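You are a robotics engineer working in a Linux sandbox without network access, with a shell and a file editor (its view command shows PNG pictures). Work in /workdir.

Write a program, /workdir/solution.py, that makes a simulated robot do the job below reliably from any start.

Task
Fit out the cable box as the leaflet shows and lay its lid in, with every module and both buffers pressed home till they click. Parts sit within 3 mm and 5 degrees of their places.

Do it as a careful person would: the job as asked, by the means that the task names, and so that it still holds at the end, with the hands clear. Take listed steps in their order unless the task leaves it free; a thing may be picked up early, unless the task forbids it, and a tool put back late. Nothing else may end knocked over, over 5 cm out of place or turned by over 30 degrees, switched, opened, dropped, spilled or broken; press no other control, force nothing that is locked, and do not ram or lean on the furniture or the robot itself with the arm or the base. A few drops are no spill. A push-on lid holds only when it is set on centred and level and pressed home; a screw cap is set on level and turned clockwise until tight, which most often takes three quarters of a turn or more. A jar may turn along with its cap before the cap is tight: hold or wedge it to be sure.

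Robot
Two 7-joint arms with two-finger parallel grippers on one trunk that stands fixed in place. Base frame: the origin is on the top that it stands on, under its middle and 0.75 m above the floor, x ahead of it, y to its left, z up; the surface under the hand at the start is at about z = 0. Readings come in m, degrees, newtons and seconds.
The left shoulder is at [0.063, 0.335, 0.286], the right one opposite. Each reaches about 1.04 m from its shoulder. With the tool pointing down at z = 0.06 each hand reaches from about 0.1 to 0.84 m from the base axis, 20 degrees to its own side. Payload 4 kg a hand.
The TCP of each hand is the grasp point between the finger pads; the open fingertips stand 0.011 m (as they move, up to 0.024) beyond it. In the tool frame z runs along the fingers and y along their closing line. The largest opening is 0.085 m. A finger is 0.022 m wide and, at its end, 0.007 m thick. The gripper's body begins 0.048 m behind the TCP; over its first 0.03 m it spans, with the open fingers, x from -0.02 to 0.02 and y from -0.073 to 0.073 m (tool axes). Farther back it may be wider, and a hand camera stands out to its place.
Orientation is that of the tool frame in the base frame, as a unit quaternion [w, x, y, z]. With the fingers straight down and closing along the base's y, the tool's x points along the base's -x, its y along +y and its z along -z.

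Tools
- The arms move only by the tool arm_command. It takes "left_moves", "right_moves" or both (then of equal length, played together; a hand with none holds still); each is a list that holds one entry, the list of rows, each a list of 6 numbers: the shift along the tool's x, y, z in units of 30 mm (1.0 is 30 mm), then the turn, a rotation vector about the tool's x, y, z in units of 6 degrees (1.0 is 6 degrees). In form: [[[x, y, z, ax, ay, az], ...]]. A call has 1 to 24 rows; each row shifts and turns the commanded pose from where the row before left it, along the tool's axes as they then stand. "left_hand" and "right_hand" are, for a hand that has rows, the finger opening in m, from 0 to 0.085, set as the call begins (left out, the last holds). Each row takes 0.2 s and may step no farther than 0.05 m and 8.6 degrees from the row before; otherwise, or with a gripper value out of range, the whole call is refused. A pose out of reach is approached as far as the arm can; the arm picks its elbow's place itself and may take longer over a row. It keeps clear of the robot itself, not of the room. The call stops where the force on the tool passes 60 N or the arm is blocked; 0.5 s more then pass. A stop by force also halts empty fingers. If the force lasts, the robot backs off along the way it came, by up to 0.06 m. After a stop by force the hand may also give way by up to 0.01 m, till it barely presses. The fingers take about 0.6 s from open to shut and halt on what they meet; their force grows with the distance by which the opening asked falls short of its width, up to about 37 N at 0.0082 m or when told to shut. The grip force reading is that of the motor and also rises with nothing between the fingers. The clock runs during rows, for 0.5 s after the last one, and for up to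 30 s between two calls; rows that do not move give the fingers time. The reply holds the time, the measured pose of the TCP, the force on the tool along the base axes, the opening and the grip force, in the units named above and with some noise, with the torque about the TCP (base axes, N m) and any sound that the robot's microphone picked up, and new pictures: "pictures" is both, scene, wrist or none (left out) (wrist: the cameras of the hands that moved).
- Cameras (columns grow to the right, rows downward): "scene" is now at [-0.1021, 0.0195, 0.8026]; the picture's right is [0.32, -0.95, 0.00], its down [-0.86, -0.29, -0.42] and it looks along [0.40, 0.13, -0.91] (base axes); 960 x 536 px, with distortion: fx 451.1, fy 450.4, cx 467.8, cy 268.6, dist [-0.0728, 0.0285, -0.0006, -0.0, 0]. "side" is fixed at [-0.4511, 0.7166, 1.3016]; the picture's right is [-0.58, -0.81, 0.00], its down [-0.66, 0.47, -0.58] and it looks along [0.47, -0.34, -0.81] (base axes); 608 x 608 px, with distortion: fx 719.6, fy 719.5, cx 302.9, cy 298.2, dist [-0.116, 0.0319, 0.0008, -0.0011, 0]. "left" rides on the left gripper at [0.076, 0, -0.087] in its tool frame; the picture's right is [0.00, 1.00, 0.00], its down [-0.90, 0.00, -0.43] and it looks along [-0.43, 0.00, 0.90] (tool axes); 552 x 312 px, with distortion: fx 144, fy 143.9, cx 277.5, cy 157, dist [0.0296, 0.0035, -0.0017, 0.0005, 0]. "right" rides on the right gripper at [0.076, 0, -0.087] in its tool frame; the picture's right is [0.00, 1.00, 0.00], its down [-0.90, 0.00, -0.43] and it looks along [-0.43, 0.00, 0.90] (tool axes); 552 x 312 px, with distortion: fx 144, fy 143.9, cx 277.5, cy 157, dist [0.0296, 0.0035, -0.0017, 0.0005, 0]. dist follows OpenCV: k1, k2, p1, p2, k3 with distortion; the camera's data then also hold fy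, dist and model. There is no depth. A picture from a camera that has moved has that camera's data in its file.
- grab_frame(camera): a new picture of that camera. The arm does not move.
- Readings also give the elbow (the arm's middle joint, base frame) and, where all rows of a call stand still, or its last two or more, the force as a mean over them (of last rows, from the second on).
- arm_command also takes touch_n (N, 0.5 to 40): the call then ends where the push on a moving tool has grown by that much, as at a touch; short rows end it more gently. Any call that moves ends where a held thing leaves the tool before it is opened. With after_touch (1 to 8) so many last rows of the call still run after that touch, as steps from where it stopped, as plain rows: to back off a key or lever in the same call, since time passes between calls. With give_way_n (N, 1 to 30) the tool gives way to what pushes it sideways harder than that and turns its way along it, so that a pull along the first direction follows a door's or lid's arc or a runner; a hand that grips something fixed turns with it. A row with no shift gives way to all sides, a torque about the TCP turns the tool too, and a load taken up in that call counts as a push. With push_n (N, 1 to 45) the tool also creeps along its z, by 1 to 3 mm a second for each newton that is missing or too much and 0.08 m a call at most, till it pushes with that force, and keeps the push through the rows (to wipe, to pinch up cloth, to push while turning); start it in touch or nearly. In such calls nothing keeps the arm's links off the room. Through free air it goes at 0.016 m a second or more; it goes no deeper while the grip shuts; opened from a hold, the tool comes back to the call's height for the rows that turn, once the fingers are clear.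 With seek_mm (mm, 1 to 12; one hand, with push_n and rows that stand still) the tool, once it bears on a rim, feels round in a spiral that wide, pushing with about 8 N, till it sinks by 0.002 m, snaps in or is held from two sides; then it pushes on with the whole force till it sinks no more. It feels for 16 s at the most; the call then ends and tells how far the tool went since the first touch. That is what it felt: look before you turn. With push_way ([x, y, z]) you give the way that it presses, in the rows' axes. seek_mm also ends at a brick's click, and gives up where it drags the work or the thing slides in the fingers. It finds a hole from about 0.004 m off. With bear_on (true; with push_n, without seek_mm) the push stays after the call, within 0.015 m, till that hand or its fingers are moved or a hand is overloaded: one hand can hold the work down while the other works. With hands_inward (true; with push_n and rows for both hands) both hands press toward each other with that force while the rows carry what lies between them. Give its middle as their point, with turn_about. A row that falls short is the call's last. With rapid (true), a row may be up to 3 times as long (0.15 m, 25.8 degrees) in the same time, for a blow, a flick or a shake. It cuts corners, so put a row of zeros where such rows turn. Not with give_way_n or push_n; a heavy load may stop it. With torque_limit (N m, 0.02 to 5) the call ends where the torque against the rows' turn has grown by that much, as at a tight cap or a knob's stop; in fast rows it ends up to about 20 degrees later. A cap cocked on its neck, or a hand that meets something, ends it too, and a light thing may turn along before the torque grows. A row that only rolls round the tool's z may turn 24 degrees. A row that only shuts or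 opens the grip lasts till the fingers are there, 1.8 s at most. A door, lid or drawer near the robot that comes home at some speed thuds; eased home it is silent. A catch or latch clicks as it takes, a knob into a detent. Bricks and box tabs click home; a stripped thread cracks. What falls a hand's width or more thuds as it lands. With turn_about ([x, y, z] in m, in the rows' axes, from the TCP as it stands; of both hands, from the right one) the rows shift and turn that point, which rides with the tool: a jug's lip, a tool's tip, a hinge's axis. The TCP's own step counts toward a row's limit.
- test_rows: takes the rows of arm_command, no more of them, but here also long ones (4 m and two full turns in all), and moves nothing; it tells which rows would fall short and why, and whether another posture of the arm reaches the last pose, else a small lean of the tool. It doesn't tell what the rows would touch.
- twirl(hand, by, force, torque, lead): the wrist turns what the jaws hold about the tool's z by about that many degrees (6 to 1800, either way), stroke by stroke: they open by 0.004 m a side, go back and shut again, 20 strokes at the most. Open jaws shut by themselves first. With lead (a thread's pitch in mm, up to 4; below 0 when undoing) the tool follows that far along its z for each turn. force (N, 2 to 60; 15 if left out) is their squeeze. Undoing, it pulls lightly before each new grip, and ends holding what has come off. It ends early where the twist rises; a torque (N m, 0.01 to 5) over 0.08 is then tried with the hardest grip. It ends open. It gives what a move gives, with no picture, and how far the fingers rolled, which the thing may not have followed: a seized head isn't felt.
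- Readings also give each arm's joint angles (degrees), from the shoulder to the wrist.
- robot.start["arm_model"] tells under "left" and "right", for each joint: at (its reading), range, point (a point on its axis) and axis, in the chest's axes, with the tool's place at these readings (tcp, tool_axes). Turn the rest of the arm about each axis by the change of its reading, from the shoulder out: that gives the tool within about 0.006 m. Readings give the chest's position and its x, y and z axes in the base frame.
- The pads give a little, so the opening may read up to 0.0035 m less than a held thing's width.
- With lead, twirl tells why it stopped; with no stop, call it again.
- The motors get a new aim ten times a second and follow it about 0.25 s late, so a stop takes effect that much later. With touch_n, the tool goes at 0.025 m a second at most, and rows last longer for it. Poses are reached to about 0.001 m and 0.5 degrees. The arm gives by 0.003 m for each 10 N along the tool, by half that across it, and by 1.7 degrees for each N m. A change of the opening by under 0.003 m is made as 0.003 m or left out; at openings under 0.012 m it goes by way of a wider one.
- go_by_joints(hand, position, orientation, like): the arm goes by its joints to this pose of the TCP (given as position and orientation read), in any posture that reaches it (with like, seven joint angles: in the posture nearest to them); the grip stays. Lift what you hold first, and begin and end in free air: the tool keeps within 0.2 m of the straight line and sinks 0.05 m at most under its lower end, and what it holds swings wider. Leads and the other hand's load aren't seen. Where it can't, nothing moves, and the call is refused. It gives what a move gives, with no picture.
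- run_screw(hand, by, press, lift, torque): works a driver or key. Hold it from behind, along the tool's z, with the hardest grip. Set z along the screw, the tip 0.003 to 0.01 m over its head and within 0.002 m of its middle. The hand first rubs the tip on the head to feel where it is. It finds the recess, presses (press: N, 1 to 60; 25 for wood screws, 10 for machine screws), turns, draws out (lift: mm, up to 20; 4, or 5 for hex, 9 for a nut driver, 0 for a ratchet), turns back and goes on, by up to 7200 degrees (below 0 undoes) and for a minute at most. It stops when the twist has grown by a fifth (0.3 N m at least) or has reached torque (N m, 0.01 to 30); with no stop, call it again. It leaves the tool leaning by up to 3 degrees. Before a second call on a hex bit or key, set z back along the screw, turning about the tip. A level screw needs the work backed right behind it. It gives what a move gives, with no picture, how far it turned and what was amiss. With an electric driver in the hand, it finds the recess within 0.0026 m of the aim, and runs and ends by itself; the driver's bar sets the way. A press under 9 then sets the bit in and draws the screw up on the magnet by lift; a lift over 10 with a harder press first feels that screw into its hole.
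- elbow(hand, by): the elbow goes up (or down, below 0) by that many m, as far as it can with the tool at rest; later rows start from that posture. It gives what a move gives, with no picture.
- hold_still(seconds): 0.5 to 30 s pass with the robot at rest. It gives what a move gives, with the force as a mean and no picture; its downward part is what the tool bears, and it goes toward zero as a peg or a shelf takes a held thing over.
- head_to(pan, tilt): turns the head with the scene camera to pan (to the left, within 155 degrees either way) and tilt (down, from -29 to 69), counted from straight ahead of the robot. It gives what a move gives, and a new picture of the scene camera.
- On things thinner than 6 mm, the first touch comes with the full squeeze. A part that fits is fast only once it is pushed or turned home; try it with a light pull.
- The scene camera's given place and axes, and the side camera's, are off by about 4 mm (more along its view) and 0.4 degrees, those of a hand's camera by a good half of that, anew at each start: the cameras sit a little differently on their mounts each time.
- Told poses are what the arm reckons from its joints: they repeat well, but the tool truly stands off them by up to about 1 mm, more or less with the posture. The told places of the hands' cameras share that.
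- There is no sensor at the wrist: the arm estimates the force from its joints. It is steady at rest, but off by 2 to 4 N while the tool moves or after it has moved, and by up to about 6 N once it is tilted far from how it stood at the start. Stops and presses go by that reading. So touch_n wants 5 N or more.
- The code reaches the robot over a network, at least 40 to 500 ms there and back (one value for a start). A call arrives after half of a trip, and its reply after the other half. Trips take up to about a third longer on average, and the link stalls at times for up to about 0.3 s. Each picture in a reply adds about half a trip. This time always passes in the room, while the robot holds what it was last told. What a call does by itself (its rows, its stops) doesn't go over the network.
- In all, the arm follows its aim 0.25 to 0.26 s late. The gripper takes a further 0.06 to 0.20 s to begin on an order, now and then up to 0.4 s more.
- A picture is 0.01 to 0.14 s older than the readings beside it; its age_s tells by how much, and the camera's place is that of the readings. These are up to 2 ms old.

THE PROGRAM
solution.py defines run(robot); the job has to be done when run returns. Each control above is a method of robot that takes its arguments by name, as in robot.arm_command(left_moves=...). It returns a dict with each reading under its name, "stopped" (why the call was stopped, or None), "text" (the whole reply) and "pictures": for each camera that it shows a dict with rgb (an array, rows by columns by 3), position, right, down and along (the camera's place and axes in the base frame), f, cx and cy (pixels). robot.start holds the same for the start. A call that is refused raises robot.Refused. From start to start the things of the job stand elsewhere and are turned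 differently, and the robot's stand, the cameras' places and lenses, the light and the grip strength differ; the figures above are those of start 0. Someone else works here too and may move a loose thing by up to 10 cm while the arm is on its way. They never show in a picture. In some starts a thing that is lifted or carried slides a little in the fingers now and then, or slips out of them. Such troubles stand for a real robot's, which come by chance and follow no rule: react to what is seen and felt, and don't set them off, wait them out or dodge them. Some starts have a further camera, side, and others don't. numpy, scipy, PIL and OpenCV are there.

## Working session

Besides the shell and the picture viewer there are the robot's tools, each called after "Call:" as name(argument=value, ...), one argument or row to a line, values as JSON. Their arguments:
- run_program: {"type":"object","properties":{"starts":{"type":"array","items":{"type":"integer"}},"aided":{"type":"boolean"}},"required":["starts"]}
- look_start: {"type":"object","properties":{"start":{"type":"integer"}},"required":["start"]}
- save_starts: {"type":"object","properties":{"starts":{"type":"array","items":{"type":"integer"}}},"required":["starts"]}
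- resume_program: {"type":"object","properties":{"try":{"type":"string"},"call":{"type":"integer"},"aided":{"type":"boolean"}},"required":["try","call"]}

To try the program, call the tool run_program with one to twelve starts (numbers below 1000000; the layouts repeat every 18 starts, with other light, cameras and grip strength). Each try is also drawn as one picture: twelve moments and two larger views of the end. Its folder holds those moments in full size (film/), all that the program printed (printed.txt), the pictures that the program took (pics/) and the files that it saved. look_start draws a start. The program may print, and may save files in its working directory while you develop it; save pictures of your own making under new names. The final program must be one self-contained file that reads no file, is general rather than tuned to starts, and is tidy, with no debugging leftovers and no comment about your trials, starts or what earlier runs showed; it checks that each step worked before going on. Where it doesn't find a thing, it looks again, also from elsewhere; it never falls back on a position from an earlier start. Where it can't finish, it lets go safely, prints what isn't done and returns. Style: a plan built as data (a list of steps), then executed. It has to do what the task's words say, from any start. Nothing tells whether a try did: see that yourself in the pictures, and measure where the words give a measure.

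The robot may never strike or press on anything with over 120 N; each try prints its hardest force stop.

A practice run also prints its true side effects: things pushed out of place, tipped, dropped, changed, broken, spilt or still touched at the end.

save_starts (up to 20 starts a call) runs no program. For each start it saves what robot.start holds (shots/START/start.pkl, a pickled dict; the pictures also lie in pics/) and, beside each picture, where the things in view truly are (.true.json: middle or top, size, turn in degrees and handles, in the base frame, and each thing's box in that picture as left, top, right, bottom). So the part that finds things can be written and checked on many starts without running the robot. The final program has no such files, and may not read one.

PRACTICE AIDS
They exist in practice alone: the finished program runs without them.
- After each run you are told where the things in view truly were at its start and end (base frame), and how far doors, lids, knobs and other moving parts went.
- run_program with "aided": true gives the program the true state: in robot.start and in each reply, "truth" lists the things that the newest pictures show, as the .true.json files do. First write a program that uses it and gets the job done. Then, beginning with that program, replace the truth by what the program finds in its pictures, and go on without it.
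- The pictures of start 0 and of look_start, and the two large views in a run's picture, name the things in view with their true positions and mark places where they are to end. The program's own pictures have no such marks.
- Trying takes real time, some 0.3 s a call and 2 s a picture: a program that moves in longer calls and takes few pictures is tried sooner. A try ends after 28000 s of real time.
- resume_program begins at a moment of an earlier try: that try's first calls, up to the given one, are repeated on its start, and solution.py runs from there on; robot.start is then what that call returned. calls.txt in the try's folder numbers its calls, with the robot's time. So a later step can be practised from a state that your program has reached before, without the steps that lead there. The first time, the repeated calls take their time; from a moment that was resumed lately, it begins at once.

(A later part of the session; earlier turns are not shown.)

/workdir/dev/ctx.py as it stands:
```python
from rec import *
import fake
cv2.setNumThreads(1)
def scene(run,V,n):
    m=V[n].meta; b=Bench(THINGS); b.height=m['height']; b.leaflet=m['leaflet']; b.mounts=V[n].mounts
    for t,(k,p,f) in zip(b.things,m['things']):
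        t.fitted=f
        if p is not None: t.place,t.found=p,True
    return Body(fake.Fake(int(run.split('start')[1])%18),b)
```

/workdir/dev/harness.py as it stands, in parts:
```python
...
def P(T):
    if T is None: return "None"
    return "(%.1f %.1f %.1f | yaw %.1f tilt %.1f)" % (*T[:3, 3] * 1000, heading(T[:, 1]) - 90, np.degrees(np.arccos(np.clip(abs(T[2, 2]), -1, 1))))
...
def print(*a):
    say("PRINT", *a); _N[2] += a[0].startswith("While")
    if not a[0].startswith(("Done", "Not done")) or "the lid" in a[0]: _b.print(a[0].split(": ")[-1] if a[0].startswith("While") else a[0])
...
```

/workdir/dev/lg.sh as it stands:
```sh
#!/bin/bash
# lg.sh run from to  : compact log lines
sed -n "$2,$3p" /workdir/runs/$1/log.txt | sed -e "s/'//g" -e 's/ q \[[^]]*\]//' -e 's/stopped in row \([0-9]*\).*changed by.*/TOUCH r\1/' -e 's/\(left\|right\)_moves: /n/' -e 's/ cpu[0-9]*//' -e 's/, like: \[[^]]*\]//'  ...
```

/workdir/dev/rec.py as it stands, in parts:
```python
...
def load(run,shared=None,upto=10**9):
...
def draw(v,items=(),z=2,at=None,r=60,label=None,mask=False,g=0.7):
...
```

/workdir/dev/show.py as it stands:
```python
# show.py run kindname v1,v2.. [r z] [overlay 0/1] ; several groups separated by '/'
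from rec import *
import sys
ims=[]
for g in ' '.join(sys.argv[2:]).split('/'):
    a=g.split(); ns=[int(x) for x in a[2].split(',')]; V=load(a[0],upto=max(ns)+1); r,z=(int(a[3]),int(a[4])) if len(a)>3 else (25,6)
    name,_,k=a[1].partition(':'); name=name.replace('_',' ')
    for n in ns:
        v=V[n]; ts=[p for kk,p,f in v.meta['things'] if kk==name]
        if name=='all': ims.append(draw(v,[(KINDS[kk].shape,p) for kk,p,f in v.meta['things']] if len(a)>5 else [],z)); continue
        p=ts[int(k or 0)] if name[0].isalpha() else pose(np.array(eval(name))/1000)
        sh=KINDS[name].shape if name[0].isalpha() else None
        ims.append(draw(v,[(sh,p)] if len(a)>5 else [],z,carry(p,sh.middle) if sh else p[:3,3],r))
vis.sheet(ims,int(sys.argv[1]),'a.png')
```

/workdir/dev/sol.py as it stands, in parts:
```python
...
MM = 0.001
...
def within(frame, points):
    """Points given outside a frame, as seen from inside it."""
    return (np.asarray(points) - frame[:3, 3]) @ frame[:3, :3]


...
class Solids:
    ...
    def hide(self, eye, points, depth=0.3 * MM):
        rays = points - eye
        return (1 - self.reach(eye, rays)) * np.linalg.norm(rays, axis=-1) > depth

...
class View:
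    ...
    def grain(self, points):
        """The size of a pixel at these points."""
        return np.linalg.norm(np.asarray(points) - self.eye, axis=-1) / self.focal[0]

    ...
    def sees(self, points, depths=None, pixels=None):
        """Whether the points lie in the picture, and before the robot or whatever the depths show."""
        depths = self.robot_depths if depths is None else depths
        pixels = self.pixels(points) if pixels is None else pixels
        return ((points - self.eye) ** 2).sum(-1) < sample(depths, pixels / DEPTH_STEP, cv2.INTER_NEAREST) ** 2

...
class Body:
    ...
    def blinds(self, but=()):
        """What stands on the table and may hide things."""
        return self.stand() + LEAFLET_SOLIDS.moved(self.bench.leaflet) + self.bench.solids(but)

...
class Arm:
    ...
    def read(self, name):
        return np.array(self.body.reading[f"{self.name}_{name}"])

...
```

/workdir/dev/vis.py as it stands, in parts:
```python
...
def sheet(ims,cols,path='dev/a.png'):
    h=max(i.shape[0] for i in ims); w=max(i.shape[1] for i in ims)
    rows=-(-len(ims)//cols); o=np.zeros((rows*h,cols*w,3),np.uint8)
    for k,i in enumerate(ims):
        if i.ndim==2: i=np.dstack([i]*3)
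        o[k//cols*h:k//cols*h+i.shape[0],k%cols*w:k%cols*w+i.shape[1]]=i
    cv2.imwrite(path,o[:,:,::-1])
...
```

View /workdir/dev/a.png

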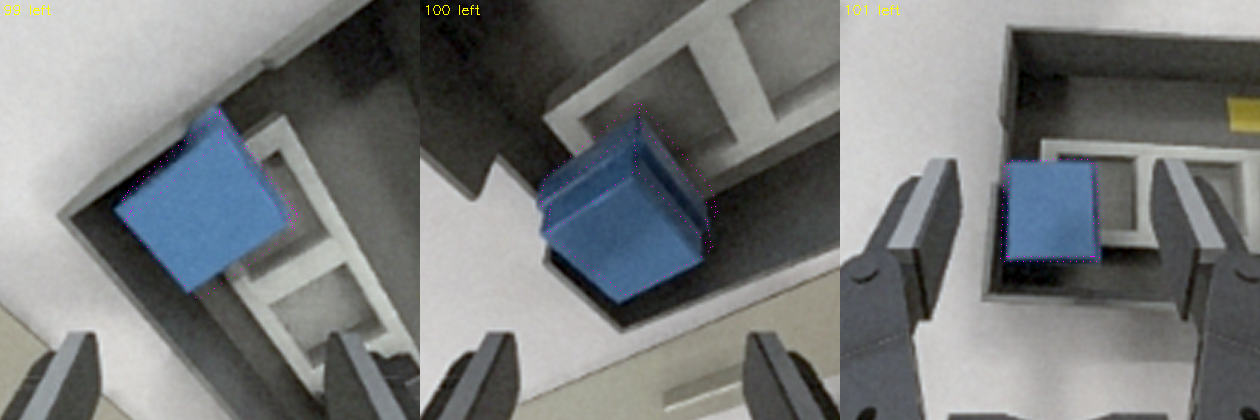

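```bash
cd /workdir && grep -n "note\| est\|PRINT\| move" runs/036_start84/log.txt | awk -F: '$1>1030 && ($1<1320 || $1>1610)' | grep -v "note frame" | sed -e 's/truth.*), (/truth2 (/' | cut -c1-150 | head -48; grep " est" runs/036_start84/log.txt | tail -8 | head -1
```

```text
1033:PRINT While trying to click a buffer into the right hole: dropped on purpose.
1062: est [301.0, -295.0, 47.0] truth [([305.0, -305.0, 47.0], 41.0, 0)]
1078: est [760.0, 60.0, -1.0] truth [([231.0, -417.0, 45.0], -105.0, 0)]
1079: note buffer (751.0 60.3 -0.8 | yaw -4.8 tilt 90.0) sup 0.43 shown 0 score 0.43 REJECTED
1088: est [157.0, -294.0, -1.0] truth [([231.0, -417.0, 45.0], -105.0, 0)]
1089: note buffer (159.7 -286.0 -0.8 | yaw -110.1 tilt 90.0) sup 0.42 shown 0 score 0.41 REJECTED
1101: est [229.0, -446.0, -1.0] truth [([231.0, -417.0, 45.0], -105.0, 0)]
1102: note buffer (238.0 -446.5 -0.8 | yaw -180.5 tilt 90.0) sup 0.45 shown 0 score 0.45 REJECTED
1114: est [156.0, -295.0, -1.0] truth [([231.0, -417.0, 45.0], -105.0, 0)]
1115: note buffer (147.3 -296.2 -0.8 | yaw 6.0 tilt 90.0) sup 0.42 shown 0 score 0.42 REJECTED
1176: est [303.0, -295.0, 47.0] truth [([305.0, -305.0, 47.0], 41.0, 0)]
1187: est [277.0, -405.0, -1.0] truth2 ([231.0, -417.0, 45.0], -105.0, 0)]
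1188: note buffer (285.6 -404.4 -0.8 | yaw -177.2 tilt 90.0) sup 0.42 shown 0 score 0.42 REJECTED
1195: est [247.0, -430.0, -1.0] truth2 ([231.0, -417.0, 45.0], -105.0, 0)]
1196: note buffer (256.1 -428.3 -0.8 | yaw -167.6 tilt 90.0) sup 0.40 shown 0 score 0.39 REJECTED
1205: est [762.0, 57.0, -1.0] truth2 ([231.0, -417.0, 45.0], -105.0, 0)]
1206: note buffer (753.1 58.0 -0.8 | yaw -6.3 tilt 90.0) sup 0.38 shown 0 score 0.38 REJECTED
1213: est [228.0, -447.0, -1.0] truth2 ([231.0, -417.0, 45.0], -105.0, 0)]
1214: note buffer (237.3 -447.4 -0.8 | yaw -183.1 tilt 90.0) sup 0.42 shown 0 score 0.42 REJECTED
1274: est [303.0, -294.0, 47.0] truth [([305.0, -305.0, 47.0], 41.0, 0)]
1285: est [455.0, -242.0, -1.0] truth2 ([231.0, -417.0, 45.0], -105.0, 0)]
1286: note buffer (456.9 -250.7 -0.8 | yaw -257.3 tilt 90.0) sup 0.27 shown 0 score 0.27 REJECTED
1294: est [392.0, -303.0, -1.0] truth2 ([231.0, -417.0, 45.0], -105.0, 0)]
1295: note buffer (388.4 -311.8 -0.8 | yaw 68.8 tilt 90.0) sup 0.43 shown 0 score 0.43 REJECTED
1307: est [301.0, -383.0, -1.0] truth2 ([231.0, -417.0, 45.0], -105.0, 0)]
1308: note buffer (309.8 -382.3 -0.8 | yaw -176.1 tilt 90.0) sup 0.47 shown 0 score 0.47 ok
1316: est [310.0, -375.0, -1.0] truth2 ([231.0, -417.0, 45.0], -105.0, 0)]
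1317: note buffer (303.8 -382.1 -0.8 | yaw 48.9 tilt 90.0) sup 0.22 shown 0 score 0.21 REJECTED
1318:PRINT While trying to click a buffer into the right hole: the buffer is not to be found.
1612: est [86.0, 18.0, -1.0] truth2 ([231.0, -417.0, 45.0], -105.0, 0)]
1613: note buffer (81.2 25.6 -0.8 | yaw -55.9 tilt 90.0) sup 0.29 shown 0 score 0.29 REJECTED
1614:PRINT While trying to click a buffer into the right hole: the buffer is not to be found.
1673: est [304.0, -295.0, 47.0] truth [([305.0, -305.0, 47.0], 41.0, 0)]
1683: est [401.0, -295.0, -1.0] truth2 ([231.0, -417.0, 45.0], -105.0, 0)]
1684: note buffer (399.1 -303.7 -0.8 | yaw 76.5 tilt 90.0) sup 0.48 shown 0 score 0.48 ok
1691: note buffer (399.9 -302.6 -0.8 | yaw 76.3 tilt 90.0) sup 0.44 shown 0 score 0.44 ok
1692: move buffer left via (164.5 -96.4 -0.8 | yaw 45.0 tilt 90.0) take 4.0 (399.2 -295.9 20.3 | yaw 54.3 tilt 0.0) op36 give 2.8 (167.5 -90.2 20.3 | 
1714:PRINT While trying to click a buffer into the right hole: something is in the way of the buffer.
 est [415.0, 338.0, -1.0] truth [([434.0, -255.0, 4.0], -113.0, 91), ([231.0, -417.0, 45.0], -105.0, 0)]
```

```bash
cd /workdir && dev/lg.sh 036_start82 1244 1296 200
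```

```text
note box (260.2 -181.9 -9.4 -39.7 0.0) sup 0.87 shown 1480 score 0.00 ok
c787 t1987 go_ {hand: right} (329.6 -279.7 112.7 -210.3 0.4) F [0.2, 0.2, 2.3] w57.6
c788 t1988 arm {n1, pictures: wrist} (330.0 -279.7 112.6 -210.3 0.2) F [0.3, 0.3, 2.3] w57.6 v222
c789 t1993 go_ {hand: right} (339.3 -276.1 114.4 -60.3 19.8) F [1.4, -0.5, 0.5] w57.6
c790 t1994 arm {n1, pictures: wrist} (339.2 -276.2 114.3 -60.4 19.6) F [1.5, -0.6, 0.5] w57.6 v223
note box (259.7 -182.4 -9.4 -39.4 0.0) sup 0.87 shown 455 score 0.00 ok
est [347.0, -291.0, 15.0] truth [([138.0, -82.0, 33.0], -39.0, 0), ([344.0, -289.0, 13.0], 140.0, 90)]
note grommet (337.4 -302.9 14.4 51.8 89.6) sup 0.70 shown 64 score 0.56 ok
c791 t1999 go_ {hand: right} (360.4 -283.3 113.7 -150.1 19.9) F [0.2, -1.6, 1.6] w57.6
c792 t2000 arm {n1, pictures: wrist} (360.3 -283.2 113.8 -150.1 19.8) F [0.2, -1.6, 1.6] w57.6 v224
c793 t2002 go_ {hand: right} (339.6 -277.9 113.7 -59.7 20.2) F [1.7, -0.4, 1.5] w57.6
c794 t2003 arm {n1, pictures: wrist} (339.8 -278.0 113.8 -59.8 20.2) F [1.7, -0.4, 1.6] w57.6 v225
note box (259.7 -182.6 -9.4 -39.5 0.0) sup 0.87 shown 720 score 0.00 ok
est [345.0, -288.0, 14.0] truth [([138.0, -82.0, 33.0], -39.0, 0), ([344.0, -289.0, 13.0], 140.0, 90)]
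note grommet (334.7 -299.7 14.2 -200.3 89.3) sup 0.71 shown 62 score 0.58 ok
move grommet NONE 0.4s
wayout (334.7 -299.7 14.2 -200.3 89.3) (321.8 -315.0 14.2 -200.3 89.3) 0.6s
c795 t2006 arm {n1, left_hand: 0.0} (91.5 205.9 1276.6 -192.4 28.3) F [4.2, -2.4, 0.6] w0.0
c796 t2010 go_ {hand: right} (618.2 -40.0 654.2 -113.3 73.5) F [0.8, -0.5, 1.3] w57.6
c797 t2013 go_ {hand: right} (170.7 -264.4 1276.0 -199.3 28.1) F [1.4, 0.8, 3.4] w57.6
c798 t2015 go_ {hand: left} (290.5 -367.2 764.6 87.6 77.9) F [6.2, -3.6, 3.7] w0.0
c799 t2017 go_ {hand: left} (347.5 -284.8 129.8 49.8 21.1) F [1.9, -1.2, 0.8] w0.0
c801 t2020 arm {n13, touch_n: 6} (346.5 -285.6 68.7 50.3 21.1) F [1.4, -2.0, 1.4] w0.0
c802 t2023 arm {n10, touch_n: 6} (348.0 -286.0 57.4 50.3 21.1) F [3.0, -0.1, 4.9] w0.0
c803 t2024 arm {n2} (348.2 -285.6 66.4 50.3 21.0) F [1.7, -0.9, -0.7] w0.0
c804 t2026 arm {n6} (346.8 -284.7 129.6 49.9 20.7) F [2.2, -1.8, 1.3] w0.0
PRINT While trying to slide a grommet into the right notch: the fingers did not come down by the grommet as they should.
c805 t2028 go_ {hand: left} (344.0 -256.0 68.9 -270.0 0.1) F [1.9, -1.4, 0.7] w0.0
c806 t2029 arm {n1, pictures: wrist} (344.1 -256.1 69.4 89.8 0.1) F [1.6, -1.6, 0.7] w0.0 v226
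c807 t2031 go_ {hand: left} (263.1 -207.5 80.5 59.9 0.2) F [1.0, -2.2, 1.6] w0.0
c808 t2032 arm {n1, pictures: wrist} (263.5 -207.4 80.1 60.0 0.1) F [1.1, -2.2, 1.7] w0.0 v227
note box (260.3 -181.3 -9.4 -39.5 0.0) sup 0.95 shown 825 score 0.00 ok
note grommet (334.3 -299.6 14.2 -199.2 89.3) sup 0.74 shown 136 score 0.59 ok
move grommet NONE 0.4s
wayout (334.3 -299.6 14.2 -199.2 89.3) (315.5 -306.5 14.2 -199.2 89.3) 0.7s
c809 t2034 arm {n1, left_hand: 0.0} (263.5 -207.4 80.1 60.0 0.1) F [0.9, -2.2, 1.9] w0.0
c810 t2037 go_ {hand: left} (344.0 -288.0 126.9 -250.2 15.1) F [1.1, -2.0, -0.1] w0.0
c812 t2040 arm {n12, touch_n: 6} (344.0 -288.1 67.5 -249.7 15.2) F [1.5, -1.1, 0.9] w0.0
c813 t2043 arm {n11, touch_n: 6} (345.9 -288.1 56.2 -250.1 14.8) F [2.9, 0.0, 4.5] w0.0
c814 t2044 arm {n2} (344.8 -288.2 64.6 -250.1 14.7) F [1.9, -1.6, 1.1] w0.0
c815 t2046 arm {n6} (344.2 -287.4 127.4 -250.2 15.1) F [1.0, -0.9, 1.7] w0.0
PRINT While trying to slide a grommet into the right notch: the fingers did not come down by the grommet as they should.
c816 t2048 go_ {hand: left} (327.2 -260.6 69.5 -239.9 0.1) F [0.1, -1.6, 0.6] w0.0
c817 t2048 arm {n1, pictures: wrist} (327.2 -260.6 69.4 -240.0 0.2) F [0.3, -1.3, 0.7] w0.0 v228
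```

```bash
cd /workdir/dev && python show.py 4 036_start82 grommet:1 226,227 60 3 1 / 036_start82 grommet:0 226,227 60 3 1; cp a.png b.png; sed -n 1034,1060p ../runs/036_start84/log.txt | grep view | paste -sd' '; dev=1; cat rec.py | head -40
```

```text
   view 162 right    view 163 right    view 164 right    view 165 right    view 166 right    view 167 left    view 168 left    view 169 scene
from sol import *
import pickle,glob,vis
def P(T):
    if T is None: return "None"
    return "(%.1f %.1f %.1f | yaw %.1f tilt %.1f)" % (*T[:3, 3] * 1000, wrapped(heading(T[:, 1]) - 90), np.degrees(np.arccos(np.clip(T[2, 2], -1, 1))))
def load(run,shared=None,upto=10**9):
    d=sorted(glob.glob(f'/workdir/runs/*{run}'))[-1]; out=[]
    with open(d+'/views.pkl','rb') as f:
        while len(out)<upto:
            try: a,meta=pickle.load(f)
            except EOFError: break
            v=View.__new__(View); v.__dict__.update(a); v.meta=meta
            if 'robot' in a: v.robot=Solids(a['robot'])
            else: v.robot=MAST+joined(hand_solids(meta['openings'][h]).moved(meta['tools'][h]) for h in HANDS)
            v.mounts=shared if shared is not None else defaultdict(pose,v.mounts); out.append(v)
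    return out
def draw(v,items=(),z=2,at=None,r=60,label=None,mask=False,g=0.7):
    im=vis.enh(v.rgb,g)
    if mask:
        m=cv2.resize((v.robot_depths<8).astype(np.uint8),None,fx=4,fy=4,interpolation=cv2.INTER_NEAREST)[2:,2:]; m=np.pad(m,((0,8),(0,8)))[:im.shape[0],:im.shape[1]]>0; im[m]=im[m]*0.6+np.array([0,90,0])
    o=np.zeros(2) if at is None else v.pixels(np.array([at]))[0]-r
    size=(im.shape[1]*z,im.shape[0]*z) if at is None else (2*r*z,2*r*z)
    im=cv2.warpAffine(im,np.array([[z,0,-z*o[0]],[0,z,-z*o[1]]],float),tuple(map(int,size)),flags=cv2.INTER_CUBIC)
    for it in items:
        shape,place=it[:2]
        if place is None: continue
        e=shape.edges[shape.showing(within(place,v.eye),shape.edges)]
        if len(e):
            for u in (v.pixels(carry(place,e[:,0]))-o)*z: 
                if 0<=u[0]<size[0]-1 and 0<=u[1]<size[1]-1: im[int(round(u[1])),int(round(u[0]))]=it[2] if len(it)>2 else (255,0,255)
    cv2.putText(im,f'{v.number} {v.camera}' if label is None else str(label),(3,14),0,0.45,(255,255,0),1)
    return im
KINDS={k.name:k for k in (BOX,FRAME,LID,SWITCH,CHARGER,HOLDER,SOCKET,GROMMET,DATA,BUFFER)}
```

View /workdir/dev/b.png

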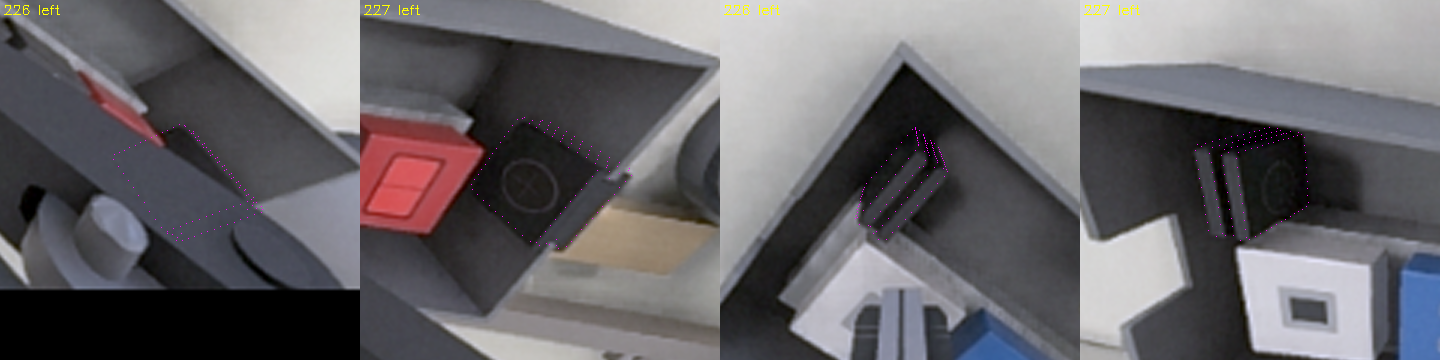

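```bash
cd /workdir && python3 - <<'E'
import glob,re
for d in sorted(glob.glob('runs/*')):
    try: L=open(d+'/log.txt').read().split('\n')
    except: continue
    for i,l in enumerate(L):
        if 'slipped out' in l and 'PRINT' in l:
            # find the grip
            j=i
            while j>0 and not re.search(r"hand': 0\.0(\}|265)",L[j]): j-=1
            t=lambda s:(re.search(r' t(\d+)',s) or [0,0])[1]
            k=i-1
            while k>j and 'left the tool' not in L[k] and k>i-4: k-=1
            if 'left the tool' not in L[k]: k=i-1
            n=sum(1 for x in L[j:k+1] if re.match(r'\s+c\d+ t',x))
            print(d[5:],l.split(': ')[-1][4:12],'dt',int(t(L[k]))-int(t(L[j])),'calls',n,re.sub(r" q \[.*?\]|'like': \[.*?\]|'| cpu\d+","",L[k].strip())[:100])
E
```

```text
022_start26 charger  dt 4 calls 4 c195 t489 go_ {hand: left, } (365.2 -336.0 103.5 | yaw -255.1 tilt 14.9) F [0.4, 0.8, -0.6] w0.0  st
022_start26 grommet  dt 5 calls 4 c355 t825 go_ {hand: left, } (188.0 -79.6 112.8 | yaw -215.3 tilt 0.1) F [1.0, 1.9, -1.6] w0.0  stop
022_start26 frame sl dt 2 calls 3 c431 t1024 arm {left_moves: 6} (493.6 94.4 81.5 | yaw -263.8 tilt 0.3) F [-0.7, 2.3, 0.4] w0.0  stop
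022_start26 lid slip dt 5 calls 4 c640 t1515 go_ {hand: right, } (473.3 -328.4 98.5 | yaw -267.0 tilt 0.4) F [0.5, -0.9, -0.4] w0.0  s
022_start28 switch s dt 4 calls 4 c82 t264 go_ {hand: right, } (310.8 -420.8 99.6 | yaw -220.5 tilt 14.9) F [0.7, -1.1, 0.7] w0.0  sto
022_start28 charger  dt 3 calls 3 c206 t488 arm {right_moves: 6} (257.5 -494.2 98.3 | yaw -222.7 tilt 15.2) F [0.8, 0.7, 0.9] w4.4  st
022_start28 buffer s dt 20 calls 7 c417 t927 go_ {hand: left, } (-175.9 75.3 108.8 | yaw 68.0 tilt 9.9) F [-0.4, 0.6, 0.9] w0.0 [heard:
022_start28 buffer s dt 14 calls 7 c532 t1199 go_ {hand: left, } (-227.4 83.7 89.0 | yaw 44.8 tilt 14.7) F [0.2, 1.2, 0.7] w0.0  stoppe
023_start41 grommet  dt 16 calls 6 c464 t1215 go_ {hand: left, } (99.7 23.9 195.5 | yaw -238.7 tilt 8.6) F [0.9, -0.3, 0.4] w0.0 [heard
023_start41 grommet  dt 3 calls 3 c508 t1339 arm {right_moves: 6} (118.0 238.8 69.1 | yaw -231.3 tilt 29.9) F [0.3, -1.0, -0.9] w0.0  
023_start47 switch s dt 6 calls 4 c145 t480 go_ {hand: right, } (486.7 -140.4 115.0 | yaw -140.8 tilt 0.3) F [-0.2, 0.4, 0.8] w0.0  st
023_start50 charger  dt 5 calls 4 c258 t581 go_ {hand: left, } (276.7 -238.5 110.8 | yaw -258.0 tilt 0.2) F [3.0, 0.3, -0.4] w0.0  sto
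023_start50 grommet  dt 15 calls 6 c400 t885 go_ {hand: right, } (221.3 321.7 142.5 | yaw -125.3 tilt 3.6) F [-1.5, 1.6, -1.0] w0.0  st
024_start53 socket s dt 8 calls 4 c168 t453 go_ {hand: right, } (273.9 -162.4 124.0 | yaw -210.7 tilt 14.9) F [0.7, 1.3, 0.6] w0.0  st
025_start58 grommet  dt 14 calls 7 c326 t796 go_ {hand: right, } (172.8 -218.5 127.4 | yaw -120.0 tilt 18.6) F [1.0, 0.2, 1.4] w0.0 [he
025_start58 grommet  dt 26 calls 12 c381 t942 arm {left_moves: 5} (-293.5 10.6 96.2 | yaw 0.0 tilt 45.0) F [1.4, 1.3, 1.5] w0.0
025_start58 grommet  dt 2 calls 2 c423 t1076 arm {left_moves: 1} (-255.7 24.5 32.4 | yaw -17.5 tilt 0.4) F [0.4, 0.8, -0.3] w0.0  stop
025_start58 grommet  dt 8 calls 5 c509 t1320 go_ {hand: right, } (-234.7 41.3 95.8 | yaw -96.3 tilt 10.6) F [-0.1, 1.5, 1.6] w0.0  sto
027_start58 grommet  dt 1193 calls 65 c372 t1193 arm {left_moves: 5} (-282.5 1.7 82.2 | yaw 44.8 tilt 30.1) F [1.1, 2.7, 0.2] w35.6
029_start58 grommet  dt 181 calls 92 c399 t1196 arm {left_moves: 5} (-254.6 31.7 82.2 | yaw -17.4 tilt 0.2) F [0.3, -0.2, -0.7] w37.6
030_start58 grommet  dt 12 calls 6 c352 t1146 go_ {hand: right, } (-256.3 -47.9 171.3 | yaw -43.4 tilt 25.6) F [-0.6, 1.4, 2.2] w0.0 [h
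030_start58 grommet  dt 1 calls 3 c391 t1250 arm {right_moves: 5} (-237.0 -68.5 33.6 | yaw 56.9 tilt 29.9) F [-0.2, -0.8, 2.7] w0.0  s
030_start58 grommet  dt 2 calls 3 c430 t1362 arm {right_moves: 6} (-209.1 -80.5 77.1 | yaw 70.8 tilt 29.7) F [0.8, 0.4, 2.0] w0.0  sto
030_start58 grommet  dt 7 calls 4 c468 t1473 go_ {hand: left, } (-198.7 -49.8 84.0 | yaw -93.1 tilt 30.0) F [-1.0, -0.9, 1.6] w0.0  st
031_start58 grommet  dt 335 calls 182 c489 t1350 arm {right_moves: 2} (303.7 -184.6 32.6 | yaw -179.4 tilt 45.0) F [-0.4, 0.8, 1.8] w26.8 
031_start58 grommet  dt 464 calls 246 c553 t1479 arm {left_moves: 1, pictures: wrist} (278.9 -184.4 31.2 | yaw -0.5 tilt 44.8) F [0.7, 0.8
031_start58 grommet  dt 3 calls 4 c640 t1654 arm {left_moves: 5} (306.8 -186.3 46.6 | yaw -175.1 tilt 30.0) F [-0.8, 0.5, 0.1] w0.0  s
033_start58 grommet  dt 91 calls 39 c346 t1106 go_ {hand: left, } (-124.3 149.3 128.0 | yaw -253.2 tilt 0.3) F [0.7, 2.1, 1.4] w26.8  st
034_start73 socket s dt 6 calls 4 c197 t598 go_ {hand: right, } (120.5 -489.6 97.7 | yaw -222.0 tilt 29.7) F [0.2, -1.3, 0.0] w0.0  st
034_start73 grommet  dt 2 calls 3 c401 t1071 arm {left_moves: 5} (194.0 12.9 89.6 | yaw -261.3 tilt 0.4) F [0.3, 0.5, 0.8] w0.0  stopp
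034_start73 grommet  dt 117 calls 42 c442 t1186 go_ {hand: left, } (321.4 213.8 128.4 | yaw -137.9 tilt 58.7) F [-0.4, -0.2, -0.2] w26.4 
034_start73 frame sl dt 5 calls 4 c578 t1509 go_ {hand: left, } (328.7 -201.1 152.3 | yaw 84.7 tilt 0.8) F [-3.1, -1.3, 0.1] w0.0  sto
034_start77 grommet  dt 9 calls 5 c282 t686 go_ {hand: left, } (181.9 -28.5 156.5 | yaw 38.6 tilt 14.9) F [1.8, -2.4, -0.6] w0.0 [hear
034_start78 data mod dt 9 calls 4 c221 t556 go_ {hand: right, } (410.0 -306.1 117.9 | yaw -190.4 tilt 0.2) F [1.4, 0.0, -2.0] w0.0  st
034_start78 grommet  dt 3 calls 3 c319 t788 arm {left_moves: 6} (-64.4 -216.2 85.6 | yaw -133.4 tilt 30.1) F [1.9, 1.1, 0.0] w0.0  sto
036_start85 frame sl dt 2 calls 3 c427 t1008 arm {right_moves: 6} (276.8 155.7 72.0 | yaw -8.3 tilt 0.3) F [-0.1, -1.9, -2.4] w0.0  st
```

```bash
cd /workdir/dev && cat > t_84.py <<'E'
from ctx import *
V=load('036_start84',upto=230)
p=np.array([434,-255,4])*MM
m=V[162].meta
for k,pl,f in m['things']:
    if pl is not None and k in('box','lid','frame'): print(k,P(pl),(within(pl,p)*1e3).round())
ims=[]
for n in range(162,230):
    v=V[n]; body=scene('036_start84',V,162)
    if v.sees(p[None])[0] and not body.blinds().hide(v.eye,p[None])[0]: ims.append(draw(v,[],5,p,30)); print(n,v.camera,round(v.grain(p)*1e3,1),end='; ')
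ims+=[draw(V[n],[],2,p,75) for n in (162,163,164)]
vis.sheet(ims[-8:],4,'a.png')
E
OMP_NUM_THREADS=1 python t_84.py
```

```text
box (304.1 -291.0 -7.2 | yaw 38.6 tilt 0.0) [124. -53.  11.]
frame (304.1 -291.0 35.8 | yaw 38.6 tilt 0.0) [124. -53. -32.]
lid (580.8 -170.8 -7.2 | yaw -44.1 tilt 0.0) [ -47. -163.   11.]
167 left 1.9; 168 left 2.1; 177 left 2.3; 179 left 1.4; 181 left 1.6; 190 right 2.9; 195 side 2.6; 206 right 1.4; 212 right 2.9; 220 side 2.6; 221 left 1.2; 222 left 1.1; 
```

View /workdir/dev/a.png

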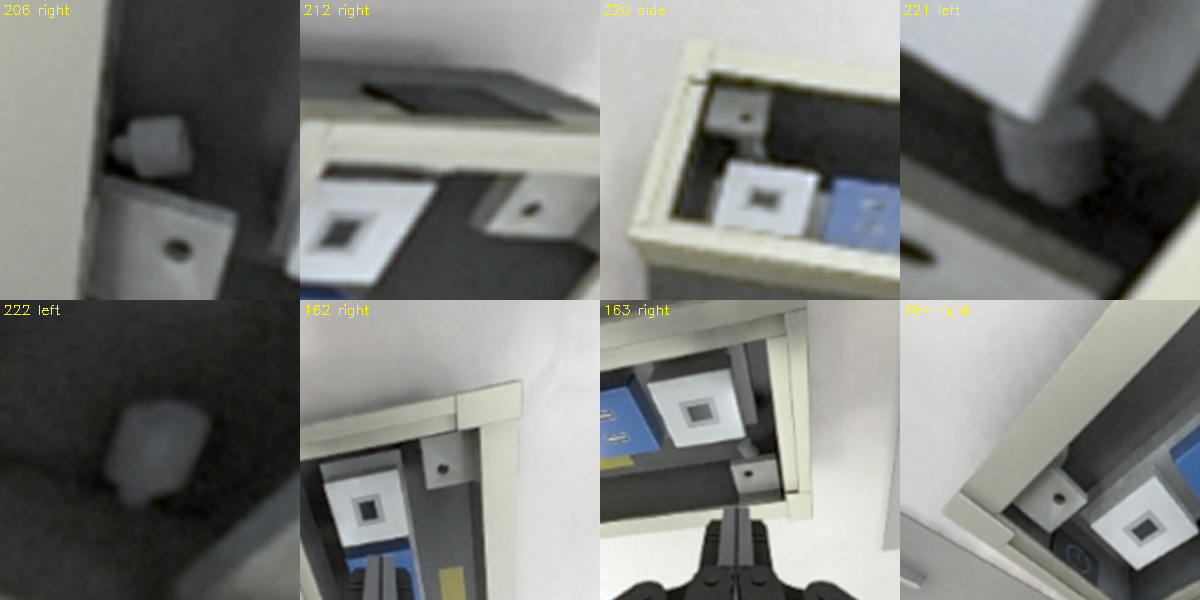

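```bash
cd /workdir && grep -n "note\| est\|PRINT\| move \|wayout\|hold\|_hand': 0.0}" runs/036_start82/log.txt | awk -F: '$1>440 && $1<800' | sed -e "s/ q \[[^]]*\]//" -e "s/'//g" -e 's/shown [0-9]* //' -e 's/| yaw //g' | grep -v "note box.*ok" | cut -c1-165 | head -44
```

```text
466: est [347.0, -323.0, 35.0] truth [([362.0, -266.0, 28.0], -141.0, 74), ([407.0, -481.0, 7.0], -36.0, 0)]
467: note socket (355.9 -331.6 23.1 -219.8 tilt 45.2) sup 0.58 score 0.53 ok
475: note socket (356.6 -331.5 23.1 -124.2 tilt 45.2) sup 0.40 score 0.39 ok
476: move socket left via (-205.8 -42.5 -9.4 90.0 tilt 0.0) take 0.3 (340.3 -315.1 56.2 -218.7 tilt 15.7) op65 give 0.7 (-213.1 -42.5 30.2 0.0 tilt 30.0) op65 2.0s
482: est [348.0, -323.0, 35.0] truth [([362.0, -266.0, 28.0], -141.0, 74), ([407.0, -481.0, 7.0], -36.0, 0)]
483: note socket (356.7 -331.2 23.1 -124.2 tilt 45.2) sup 0.39 score 0.00 REJECTED
485:PRINT While trying to click a socket into bay 2: the socket is not where it was.
493: est [343.0, -319.0, 31.0] truth [([362.0, -266.0, 28.0], -141.0, 74), ([407.0, -481.0, 7.0], -36.0, 0)]
494: note socket (341.4 -321.2 14.7 -219.7 tilt 11.2) sup 0.46 score 0.39 ok
495: move socket right via (-205.8 -42.5 -9.4 -225.0 tilt 0.0) take 0.5 (346.4 -314.9 55.5 -219.7 tilt 11.2) op65 give 0.1 (-205.8 -42.5 32.2 -45.0 tilt 0.0) op65 1.
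507: note socket (341.4 -321.2 14.7 -219.5 tilt 11.2) sup 0.68 score 0.00 ok
511:   c316 t890 cpu163 arm {right_moves: 1, right_hand: 0.0} (341.3 -321.8 62.4 -218.2 tilt 12.3) F [-7.0, -18.4, 23.1] w4.7   
514:PRINT While trying to click a socket into bay 2: the fingers did not close on the socket as they should.
521: est [265.0, -200.0, 20.0] truth [([265.0, -203.0, 19.0], -39.0, 0)]
522: note box (265.2 -199.9 -9.4 -38.6 tilt 0.0) sup 0.36 score 0.00 REJECTED
523: est [350.0, -316.0, 26.0] truth [([333.0, -248.0, 31.0], -103.0, 180), ([407.0, -481.0, 7.0], -36.0, 0)]
524: note socket (344.9 -322.4 12.0 -217.5 tilt 29.0) sup 0.59 score 0.43 ok
525: move socket right via (-205.8 -42.5 -9.4 -225.0 tilt 0.0) take 0.4 (355.3 -309.4 49.7 -127.7 tilt 14.0) op65 give 0.6 (-208.5 -45.1 31.7 -135.0 tilt 15.0) op65 
531: note socket (345.0 -322.3 12.0 -220.4 tilt 29.0) sup 0.44 score 0.00 ok
535:   c330 t926 cpu167 arm {right_moves: 1, right_hand: 0.0} (359.0 -311.5 51.6 -129.6 tilt 14.1) F [7.6, -8.4, 3.5] w3.2   
539:PRINT While trying to click a socket into bay 2: the fingers did not close on the socket as they should.
546: est [263.0, -201.0, 20.0] truth [([265.0, -203.0, 19.0], -39.0, 0)]
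547: note box (262.6 -201.4 -9.4 -38.5 tilt 0.0) sup 0.17 score 0.00 REJECTED
548: est [340.0, -307.0, 25.0] truth [([333.0, -248.0, 31.0], -103.0, 180), ([407.0, -481.0, 7.0], -36.0, 0)]
549: note socket (336.1 -313.4 10.7 -129.7 tilt 27.4) sup 0.47 score 0.35 REJECTED
578: est [266.0, -195.0, 20.0] truth [([265.0, -203.0, 19.0], -39.0, 0)]
579: note box (266.4 -195.3 -9.4 -39.3 tilt 0.0) sup 0.33 score 0.00 REJECTED
587: est [180.0, -67.0, 7.0] truth [([333.0, -248.0, 31.0], -103.0, 180), ([407.0, -481.0, 7.0], -36.0, 0)]
588: note socket (179.9 -67.1 -9.4 50.4 tilt 0.0) sup 0.33 score 0.23 REJECTED
595: est [265.0, -202.0, 20.0] truth [([265.0, -203.0, 19.0], -39.0, 0)]
596: note box (264.7 -202.1 -9.4 -39.7 tilt 0.0) sup 0.14 score 0.00 REJECTED
597: est [336.0, -295.0, 31.0] truth [([333.0, -248.0, 31.0], -103.0, 180), ([407.0, -481.0, 7.0], -36.0, 0)]
598: note socket (333.2 -297.5 14.7 -218.4 tilt 12.8) sup 0.47 score 0.42 REJECTED
606: est [264.0, -202.0, 20.0] truth [([265.0, -203.0, 19.0], -39.0, 0)]
607: note box (264.2 -201.9 -9.4 -39.0 tilt 0.0) sup 0.15 score 0.00 REJECTED
608: est [343.0, -296.0, 47.0] truth [([333.0, -248.0, 31.0], -103.0, 180), ([407.0, -481.0, 7.0], -36.0, 0)]
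609: note socket (343.7 -295.0 63.9 -219.6 tilt 4.4) sup 0.46 score 0.40 REJECTED
617: est [66.0, 31.0, 13.0] truth [([333.0, -248.0, 31.0], -103.0, 180), ([407.0, -481.0, 7.0], -36.0, 0)]
618: note socket (50.4 25.5 12.9 64.5 tilt 90.0) sup 0.24 score 0.13 REJECTED
682: est [270.0, -191.0, 20.0] truth [([265.0, -203.0, 19.0], -39.0, 0)]
683: note box (269.8 -191.4 -9.4 -41.5 tilt 0.0) sup 0.35 score 0.00 REJECTED
692: est [264.0, -202.0, 20.0] truth [([265.0, -203.0, 19.0], -39.0, 0)]
693: note box (264.2 -201.9 -9.4 -39.2 tilt 0.0) sup 0.16 score 0.00 REJECTED
694: est [328.0, -228.0, 32.0] truth [([333.0, -248.0, 31.0], -103.0, 180), ([407.0, -481.0, 7.0], -36.0, 0)]
```

```bash
cd /workdir && grep -c "note \(box\|frame\).*REJECTED" runs/0[2-3]*/log.txt | grep -v ":0" | tr '\n' ' '; echo; grep -n "note\| est\|PRINT\| move \|wayout\|hold\|view" runs/036_start82/log.txt | awk -F: '$1>250 && $1<468' | sed -e "s/ q \[[^]]*\]//" -e "s/'//g" -e 's/shown [0-9]* //' -e 's/| yaw //g' -e 's/truth.*//' | grep -v "note box.*ok" | awk '/view/{printf " v%s", $3; next} {printf "\n%s", $0}' | cut -c1-165 | head -44
```

```text
runs/022_start26/log.txt:2 runs/023_start47/log.txt:22 runs/023_start50/log.txt:1 runs/025_start57/log.txt:2 runs/034_start76/log.txt:1 runs/036_start82/log.txt:9 runs/036_start84/log.txt:7 

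251:PRINT While trying to click a socket into bay 2: dropped on purpose. v39 v40 v41 v42 v43 v44 v45 v46 v47 v48 v49
288: est [345.0, -322.0, 34.0] 
289: note socket (343.4 -324.3 49.9 -129.9 tilt 9.0) sup 0.55 score 0.44 REJECTED v50 v51
296: est [191.0, -79.0, 7.0] 
297: note socket (191.5 -79.2 23.6 51.4 tilt 0.0) sup 0.40 score 0.28 REJECTED v52 v53
305: est [389.0, -244.0, 49.0] 
306: note socket (386.8 -240.3 32.6 -42.9 tilt 13.6) sup 0.35 score 0.34 REJECTED v54 v55
314: est [393.0, -248.0, 43.0] 
315: note socket (390.5 -243.2 27.2 -48.5 tilt 20.6) sup 0.37 score 0.35 REJECTED v56 v57 v58 v59 v60 v61 v62 v63 v64 v65 v66 v67 v68 v69 v70 v71 v72 v73 v74
382: est [345.0, -322.0, 31.0] 
383: note socket (345.6 -321.4 14.9 -219.2 tilt 2.9) sup 0.57 score 0.46 ok v75 v76
394: est [347.0, -320.0, 30.0] 
395: note socket (347.9 -324.2 13.8 -218.6 tilt 13.4) sup 0.51 score 0.37 REJECTED v77 v78 v79 v80 v81 v82 v83 v84 v85 v86 v87 v88 v89 v90 v91 v92 v93 v94 v95
466: est [347.0, -323.0, 35.0] 
467: note socket (355.9 -331.6 23.1 -219.8 tilt 45.2) sup 0.58 score 0.53 ok
```

```bash
cd /workdir/dev && cat > t_82.py <<'E'
from ctx import *
V=load('036_start82',upto=96)
p=np.array([362,-266,28])*MM
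ims=[draw(V[n],[],2,p,85) for n in (39,40,41,48,49,54,94,95)]
vis.sheet(ims,4,'a.png')
E
OMP_NUM_THREADS=1 python t_82.py; cat t_f.py
```

```text
from ctx import *
import time
for run,n in (('034_start72',100),):
    V=load(run,upto=n+1); n=min(n,len(V)-1); body=scene(run,V,n); bench=body.bench
    parts=[t for t in bench.things if t.kind is GROMMET and not t.fitted and t.found]
    part=max(parts,key=lambda t:t.place[0,3]); print(run, part.middle.round(3))
    t=time.time(); take,give,place=next_move(body,part,bench.the(BOX).place@PLAN[6 if '72' in run else 5].seat,0.03)
    print(take and (take.grasp.width,take.cost,give.cost,place[:3,3].round(3)),time.time()-t)
    t=time.time()
    try: take,place=way_out(body,part); print('shove',(place-part.place)[:3,3].round(3),take.cost,time.time()-t)
    except Trouble as e: print(e,time.time()-t)
```

View /workdir/dev/a.png

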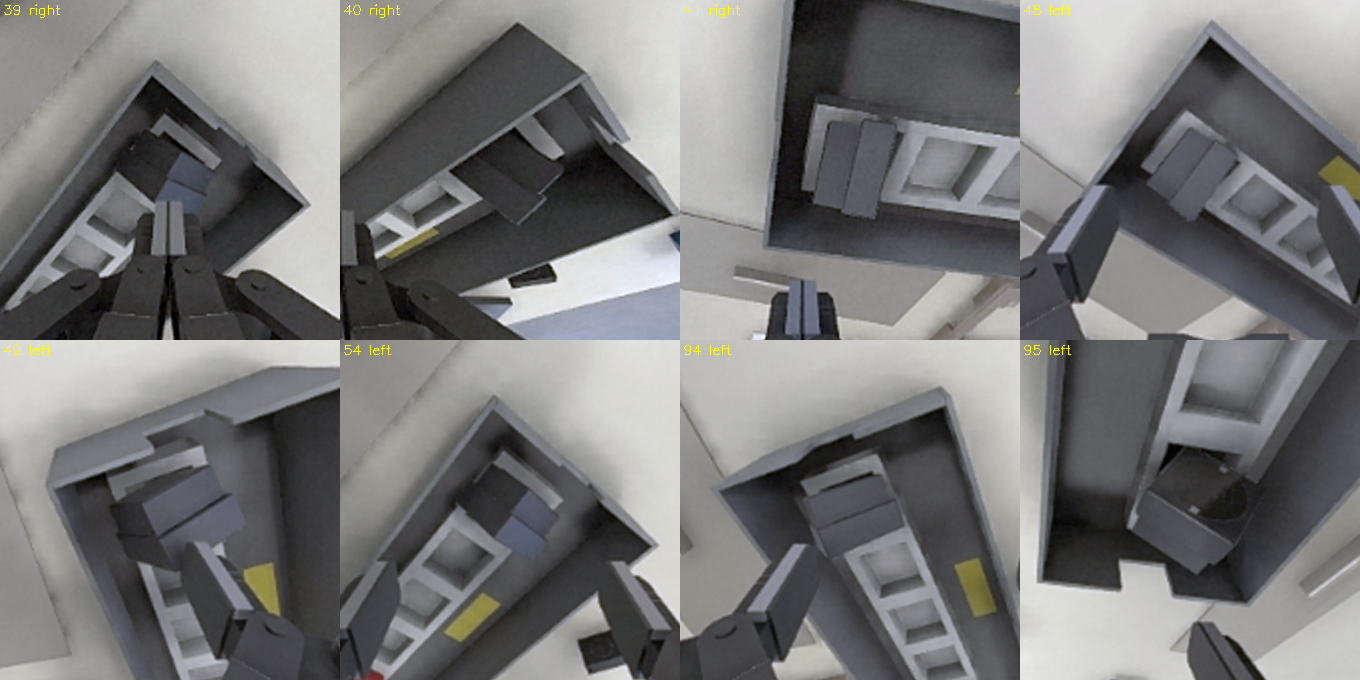

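```bash
cd /workdir && sed -n 1,122p src/30_view.py; grep -l " DROP" runs/*/log.txt | tr '\n' ' '
```

```text
# ---------------------------------------------------------------- pictures

DEPTH_STEP = 4


class View:
    """One picture, with its camera's place and with the robot as it stood in it."""

    def __init__(self, camera, picture, mounts, robot):
        self.camera, self.rgb, self.mounts = camera, picture["rgb"], mounts
        self.told = pose(picture["position"], np.transpose([picture["right"], picture["down"], picture["along"]]))
        self.focal = np.array([picture["f"], picture.get("fy", picture["f"])])
        self.centre = np.array([picture["cx"], picture["cy"]])
        self.distortion = np.array(picture.get("dist", np.zeros(5)), float)
        self.robot = Solids((place, half, radius + MM) for place, half, radius in robot.parts)

    @property
    def place(self):
        return self.told @ self.mounts[self.camera]

    @property
    def eye(self):
        return self.place[:3, 3]

    def pixels(self, points):
        x, y, depth = np.moveaxis(within(self.place, points).astype(np.float32), -1, 0)
        depth = np.maximum(depth, 1e-6)
        x, y = np.clip(x / depth, -4, 4), np.clip(y / depth, -4, 4)
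        k1, k2, p1, p2, k3, fx, fy, cx, cy = np.concatenate([self.distortion, self.focal, self.centre]).tolist()
        square = x * x + y * y
        scale = 1 + square * (k1 + square * (k2 + square * k3)) + 2 * (p1 * y + p2 * x)
        return np.stack([fx * (x * scale + p2 * square) + cx, fy * (y * scale + p1 * square) + cy], -1)

    def grain(self, points):
        """The size of a pixel at these points."""
        return np.linalg.norm(np.asarray(points) - self.eye, axis=-1) / self.focal[0]

    def depths(self, solids):
        """A coarse picture of the distance to the solids."""
        rows, columns = np.mgrid[:self.rgb.shape[0]:DEPTH_STEP, :self.rgb.shape[1]:DEPTH_STEP]
        bent = (np.stack([columns, rows], -1) - self.centre) / self.focal
        straight = cv2.undistortPoints(bent.reshape(-1, 1, 2), np.eye(3), self.distortion).reshape(bent.shape)
        rays = unit(np.dstack([straight, np.ones(rows.shape)])) @ self.place[:3, :3].T
        depths = np.minimum(solids.reach(self.eye, rays), 9).astype(np.float32)
        depths[[0, -1]] = depths[:, [0, -1]] = 0
        return depths

    @cached_property
    def robot_depths(self):
        return cv2.erode(self.depths(self.robot), np.ones((3, 3)))

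    def frames(self, points):
        pixels = self.pixels(points)
        return ((pixels > 4) & (pixels < np.array(self.rgb.shape[1::-1]) - 5)).all(-1)

    def sees(self, points, depths=None, pixels=None):
        """Whether the points lie in the picture, and before the robot or whatever the depths show."""
        depths = self.robot_depths if depths is None else depths
        pixels = self.pixels(points) if pixels is None else pixels
        return ((points - self.eye) ** 2).sum(-1) < sample(depths, pixels / DEPTH_STEP, cv2.INTER_NEAREST) ** 2

    def shades(self):
        return np.log(cv2.GaussianBlur(self.rgb.astype(np.float32), (0, 0), 0.7) + 12)

    @cached_property
    def ridges(self):
        return ridges(self.shades())

    @cached_property
    def noise(self):
        """The step in colour that the picture's grain alone may bring about."""
        smooth = cv2.blur(self.rgb.astype(np.float32), (1, 3))
        return 2 + 2 * float(np.percentile(np.linalg.norm(smooth[:, 2:] - smooth[:, :-2], axis=2), 35))


def ridges(shades, counted=Ellipsis):
    """The edges in a picture: at each pixel a vector up to 1 long, at twice the angle of the edge."""
    across, down = cv2.Scharr(shades, -1, 1, 0), cv2.Scharr(shades, -1, 0, 1)
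    energy = (across ** 2 + down ** 2).sum(2)
    level = cv2.dilate(energy, np.ones((3, 3))) + 5 * np.percentile(energy[counted], 40) + 0.3
    return np.dstack([(down ** 2 - across ** 2).sum(2) / level, -2 * (across * down).sum(2) / level])


def sample(image, pixels, mode=cv2.INTER_LINEAR):
    grid = np.asarray(pixels, np.float32).reshape(len(pixels), -1, 2)
    return cv2.remap(image, grid, None, mode).reshape(np.shape(pixels)[:-1] + image.shape[2:])


def as_complex(pairs):
    return pairs[..., 0] + 1j * pairs[..., 1]


class Chart:
    """A level grid over the table, on which many views are laid together."""

    def __init__(self, frame, x, y, cell):
        self.frame, self.cell = frame, cell
        self.grid = carry(frame, np.stack(np.meshgrid(np.arange(*x, cell), np.arange(*y, cell), 0.0), -1)[:, :, 0])

    def points(self, height):
        return self.grid * (1, 1, 0) + (0, 0, height)

    def sweep(self, layers, turning, step):
        """For each heading, the level pose at which a pattern fits best; the best of them come first.

        A layer is a map, the pattern's points in it and their values. Values turn `turning` times with the pattern.
        """
        size = self.grid.shape[:2]
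        padded = [fft.next_fast_len(side + int(0.25 / self.cell)) for side in size]
        spectra = [fft.fft2(values.astype(np.complex64), padded) for values, _, _ in layers]
        found = []
        for yaw in np.arange(0, 360, step):
            total = 0
            for spectrum, (_, points, values) in zip(spectra, layers):
                columns, rows, _ = np.round(carry(turn(z=yaw), points) / self.cell).astype(int).T
                pattern = np.zeros(padded, np.complex64)
                np.add.at(pattern, (rows, columns), values * np.exp(1j * turning * np.radians(yaw)))
                total = total + spectrum * fft.fft2(pattern).conj()
            scores = fft.ifft2(total).real[:size[0], :size[1]]
            cell = np.unravel_index(scores.argmax(), size)
            found.append((scores[cell], pose(self.grid[cell] * (1, 1, 0), (self.frame @ turn(z=yaw))[:3, :3])))
        return [place for _, place in sorted(found, key=lambda entry: -entry[0])]
runs/023_start41/log.txt runs/023_start42/log.txt runs/023_start50/log.txt runs/036_start80/log.txt runs/036_start81/log.txt runs/036_start82/log.txt runs/036_start83/log.txt runs/036_start84/log.txt runs/036_start85/log.txt 
```

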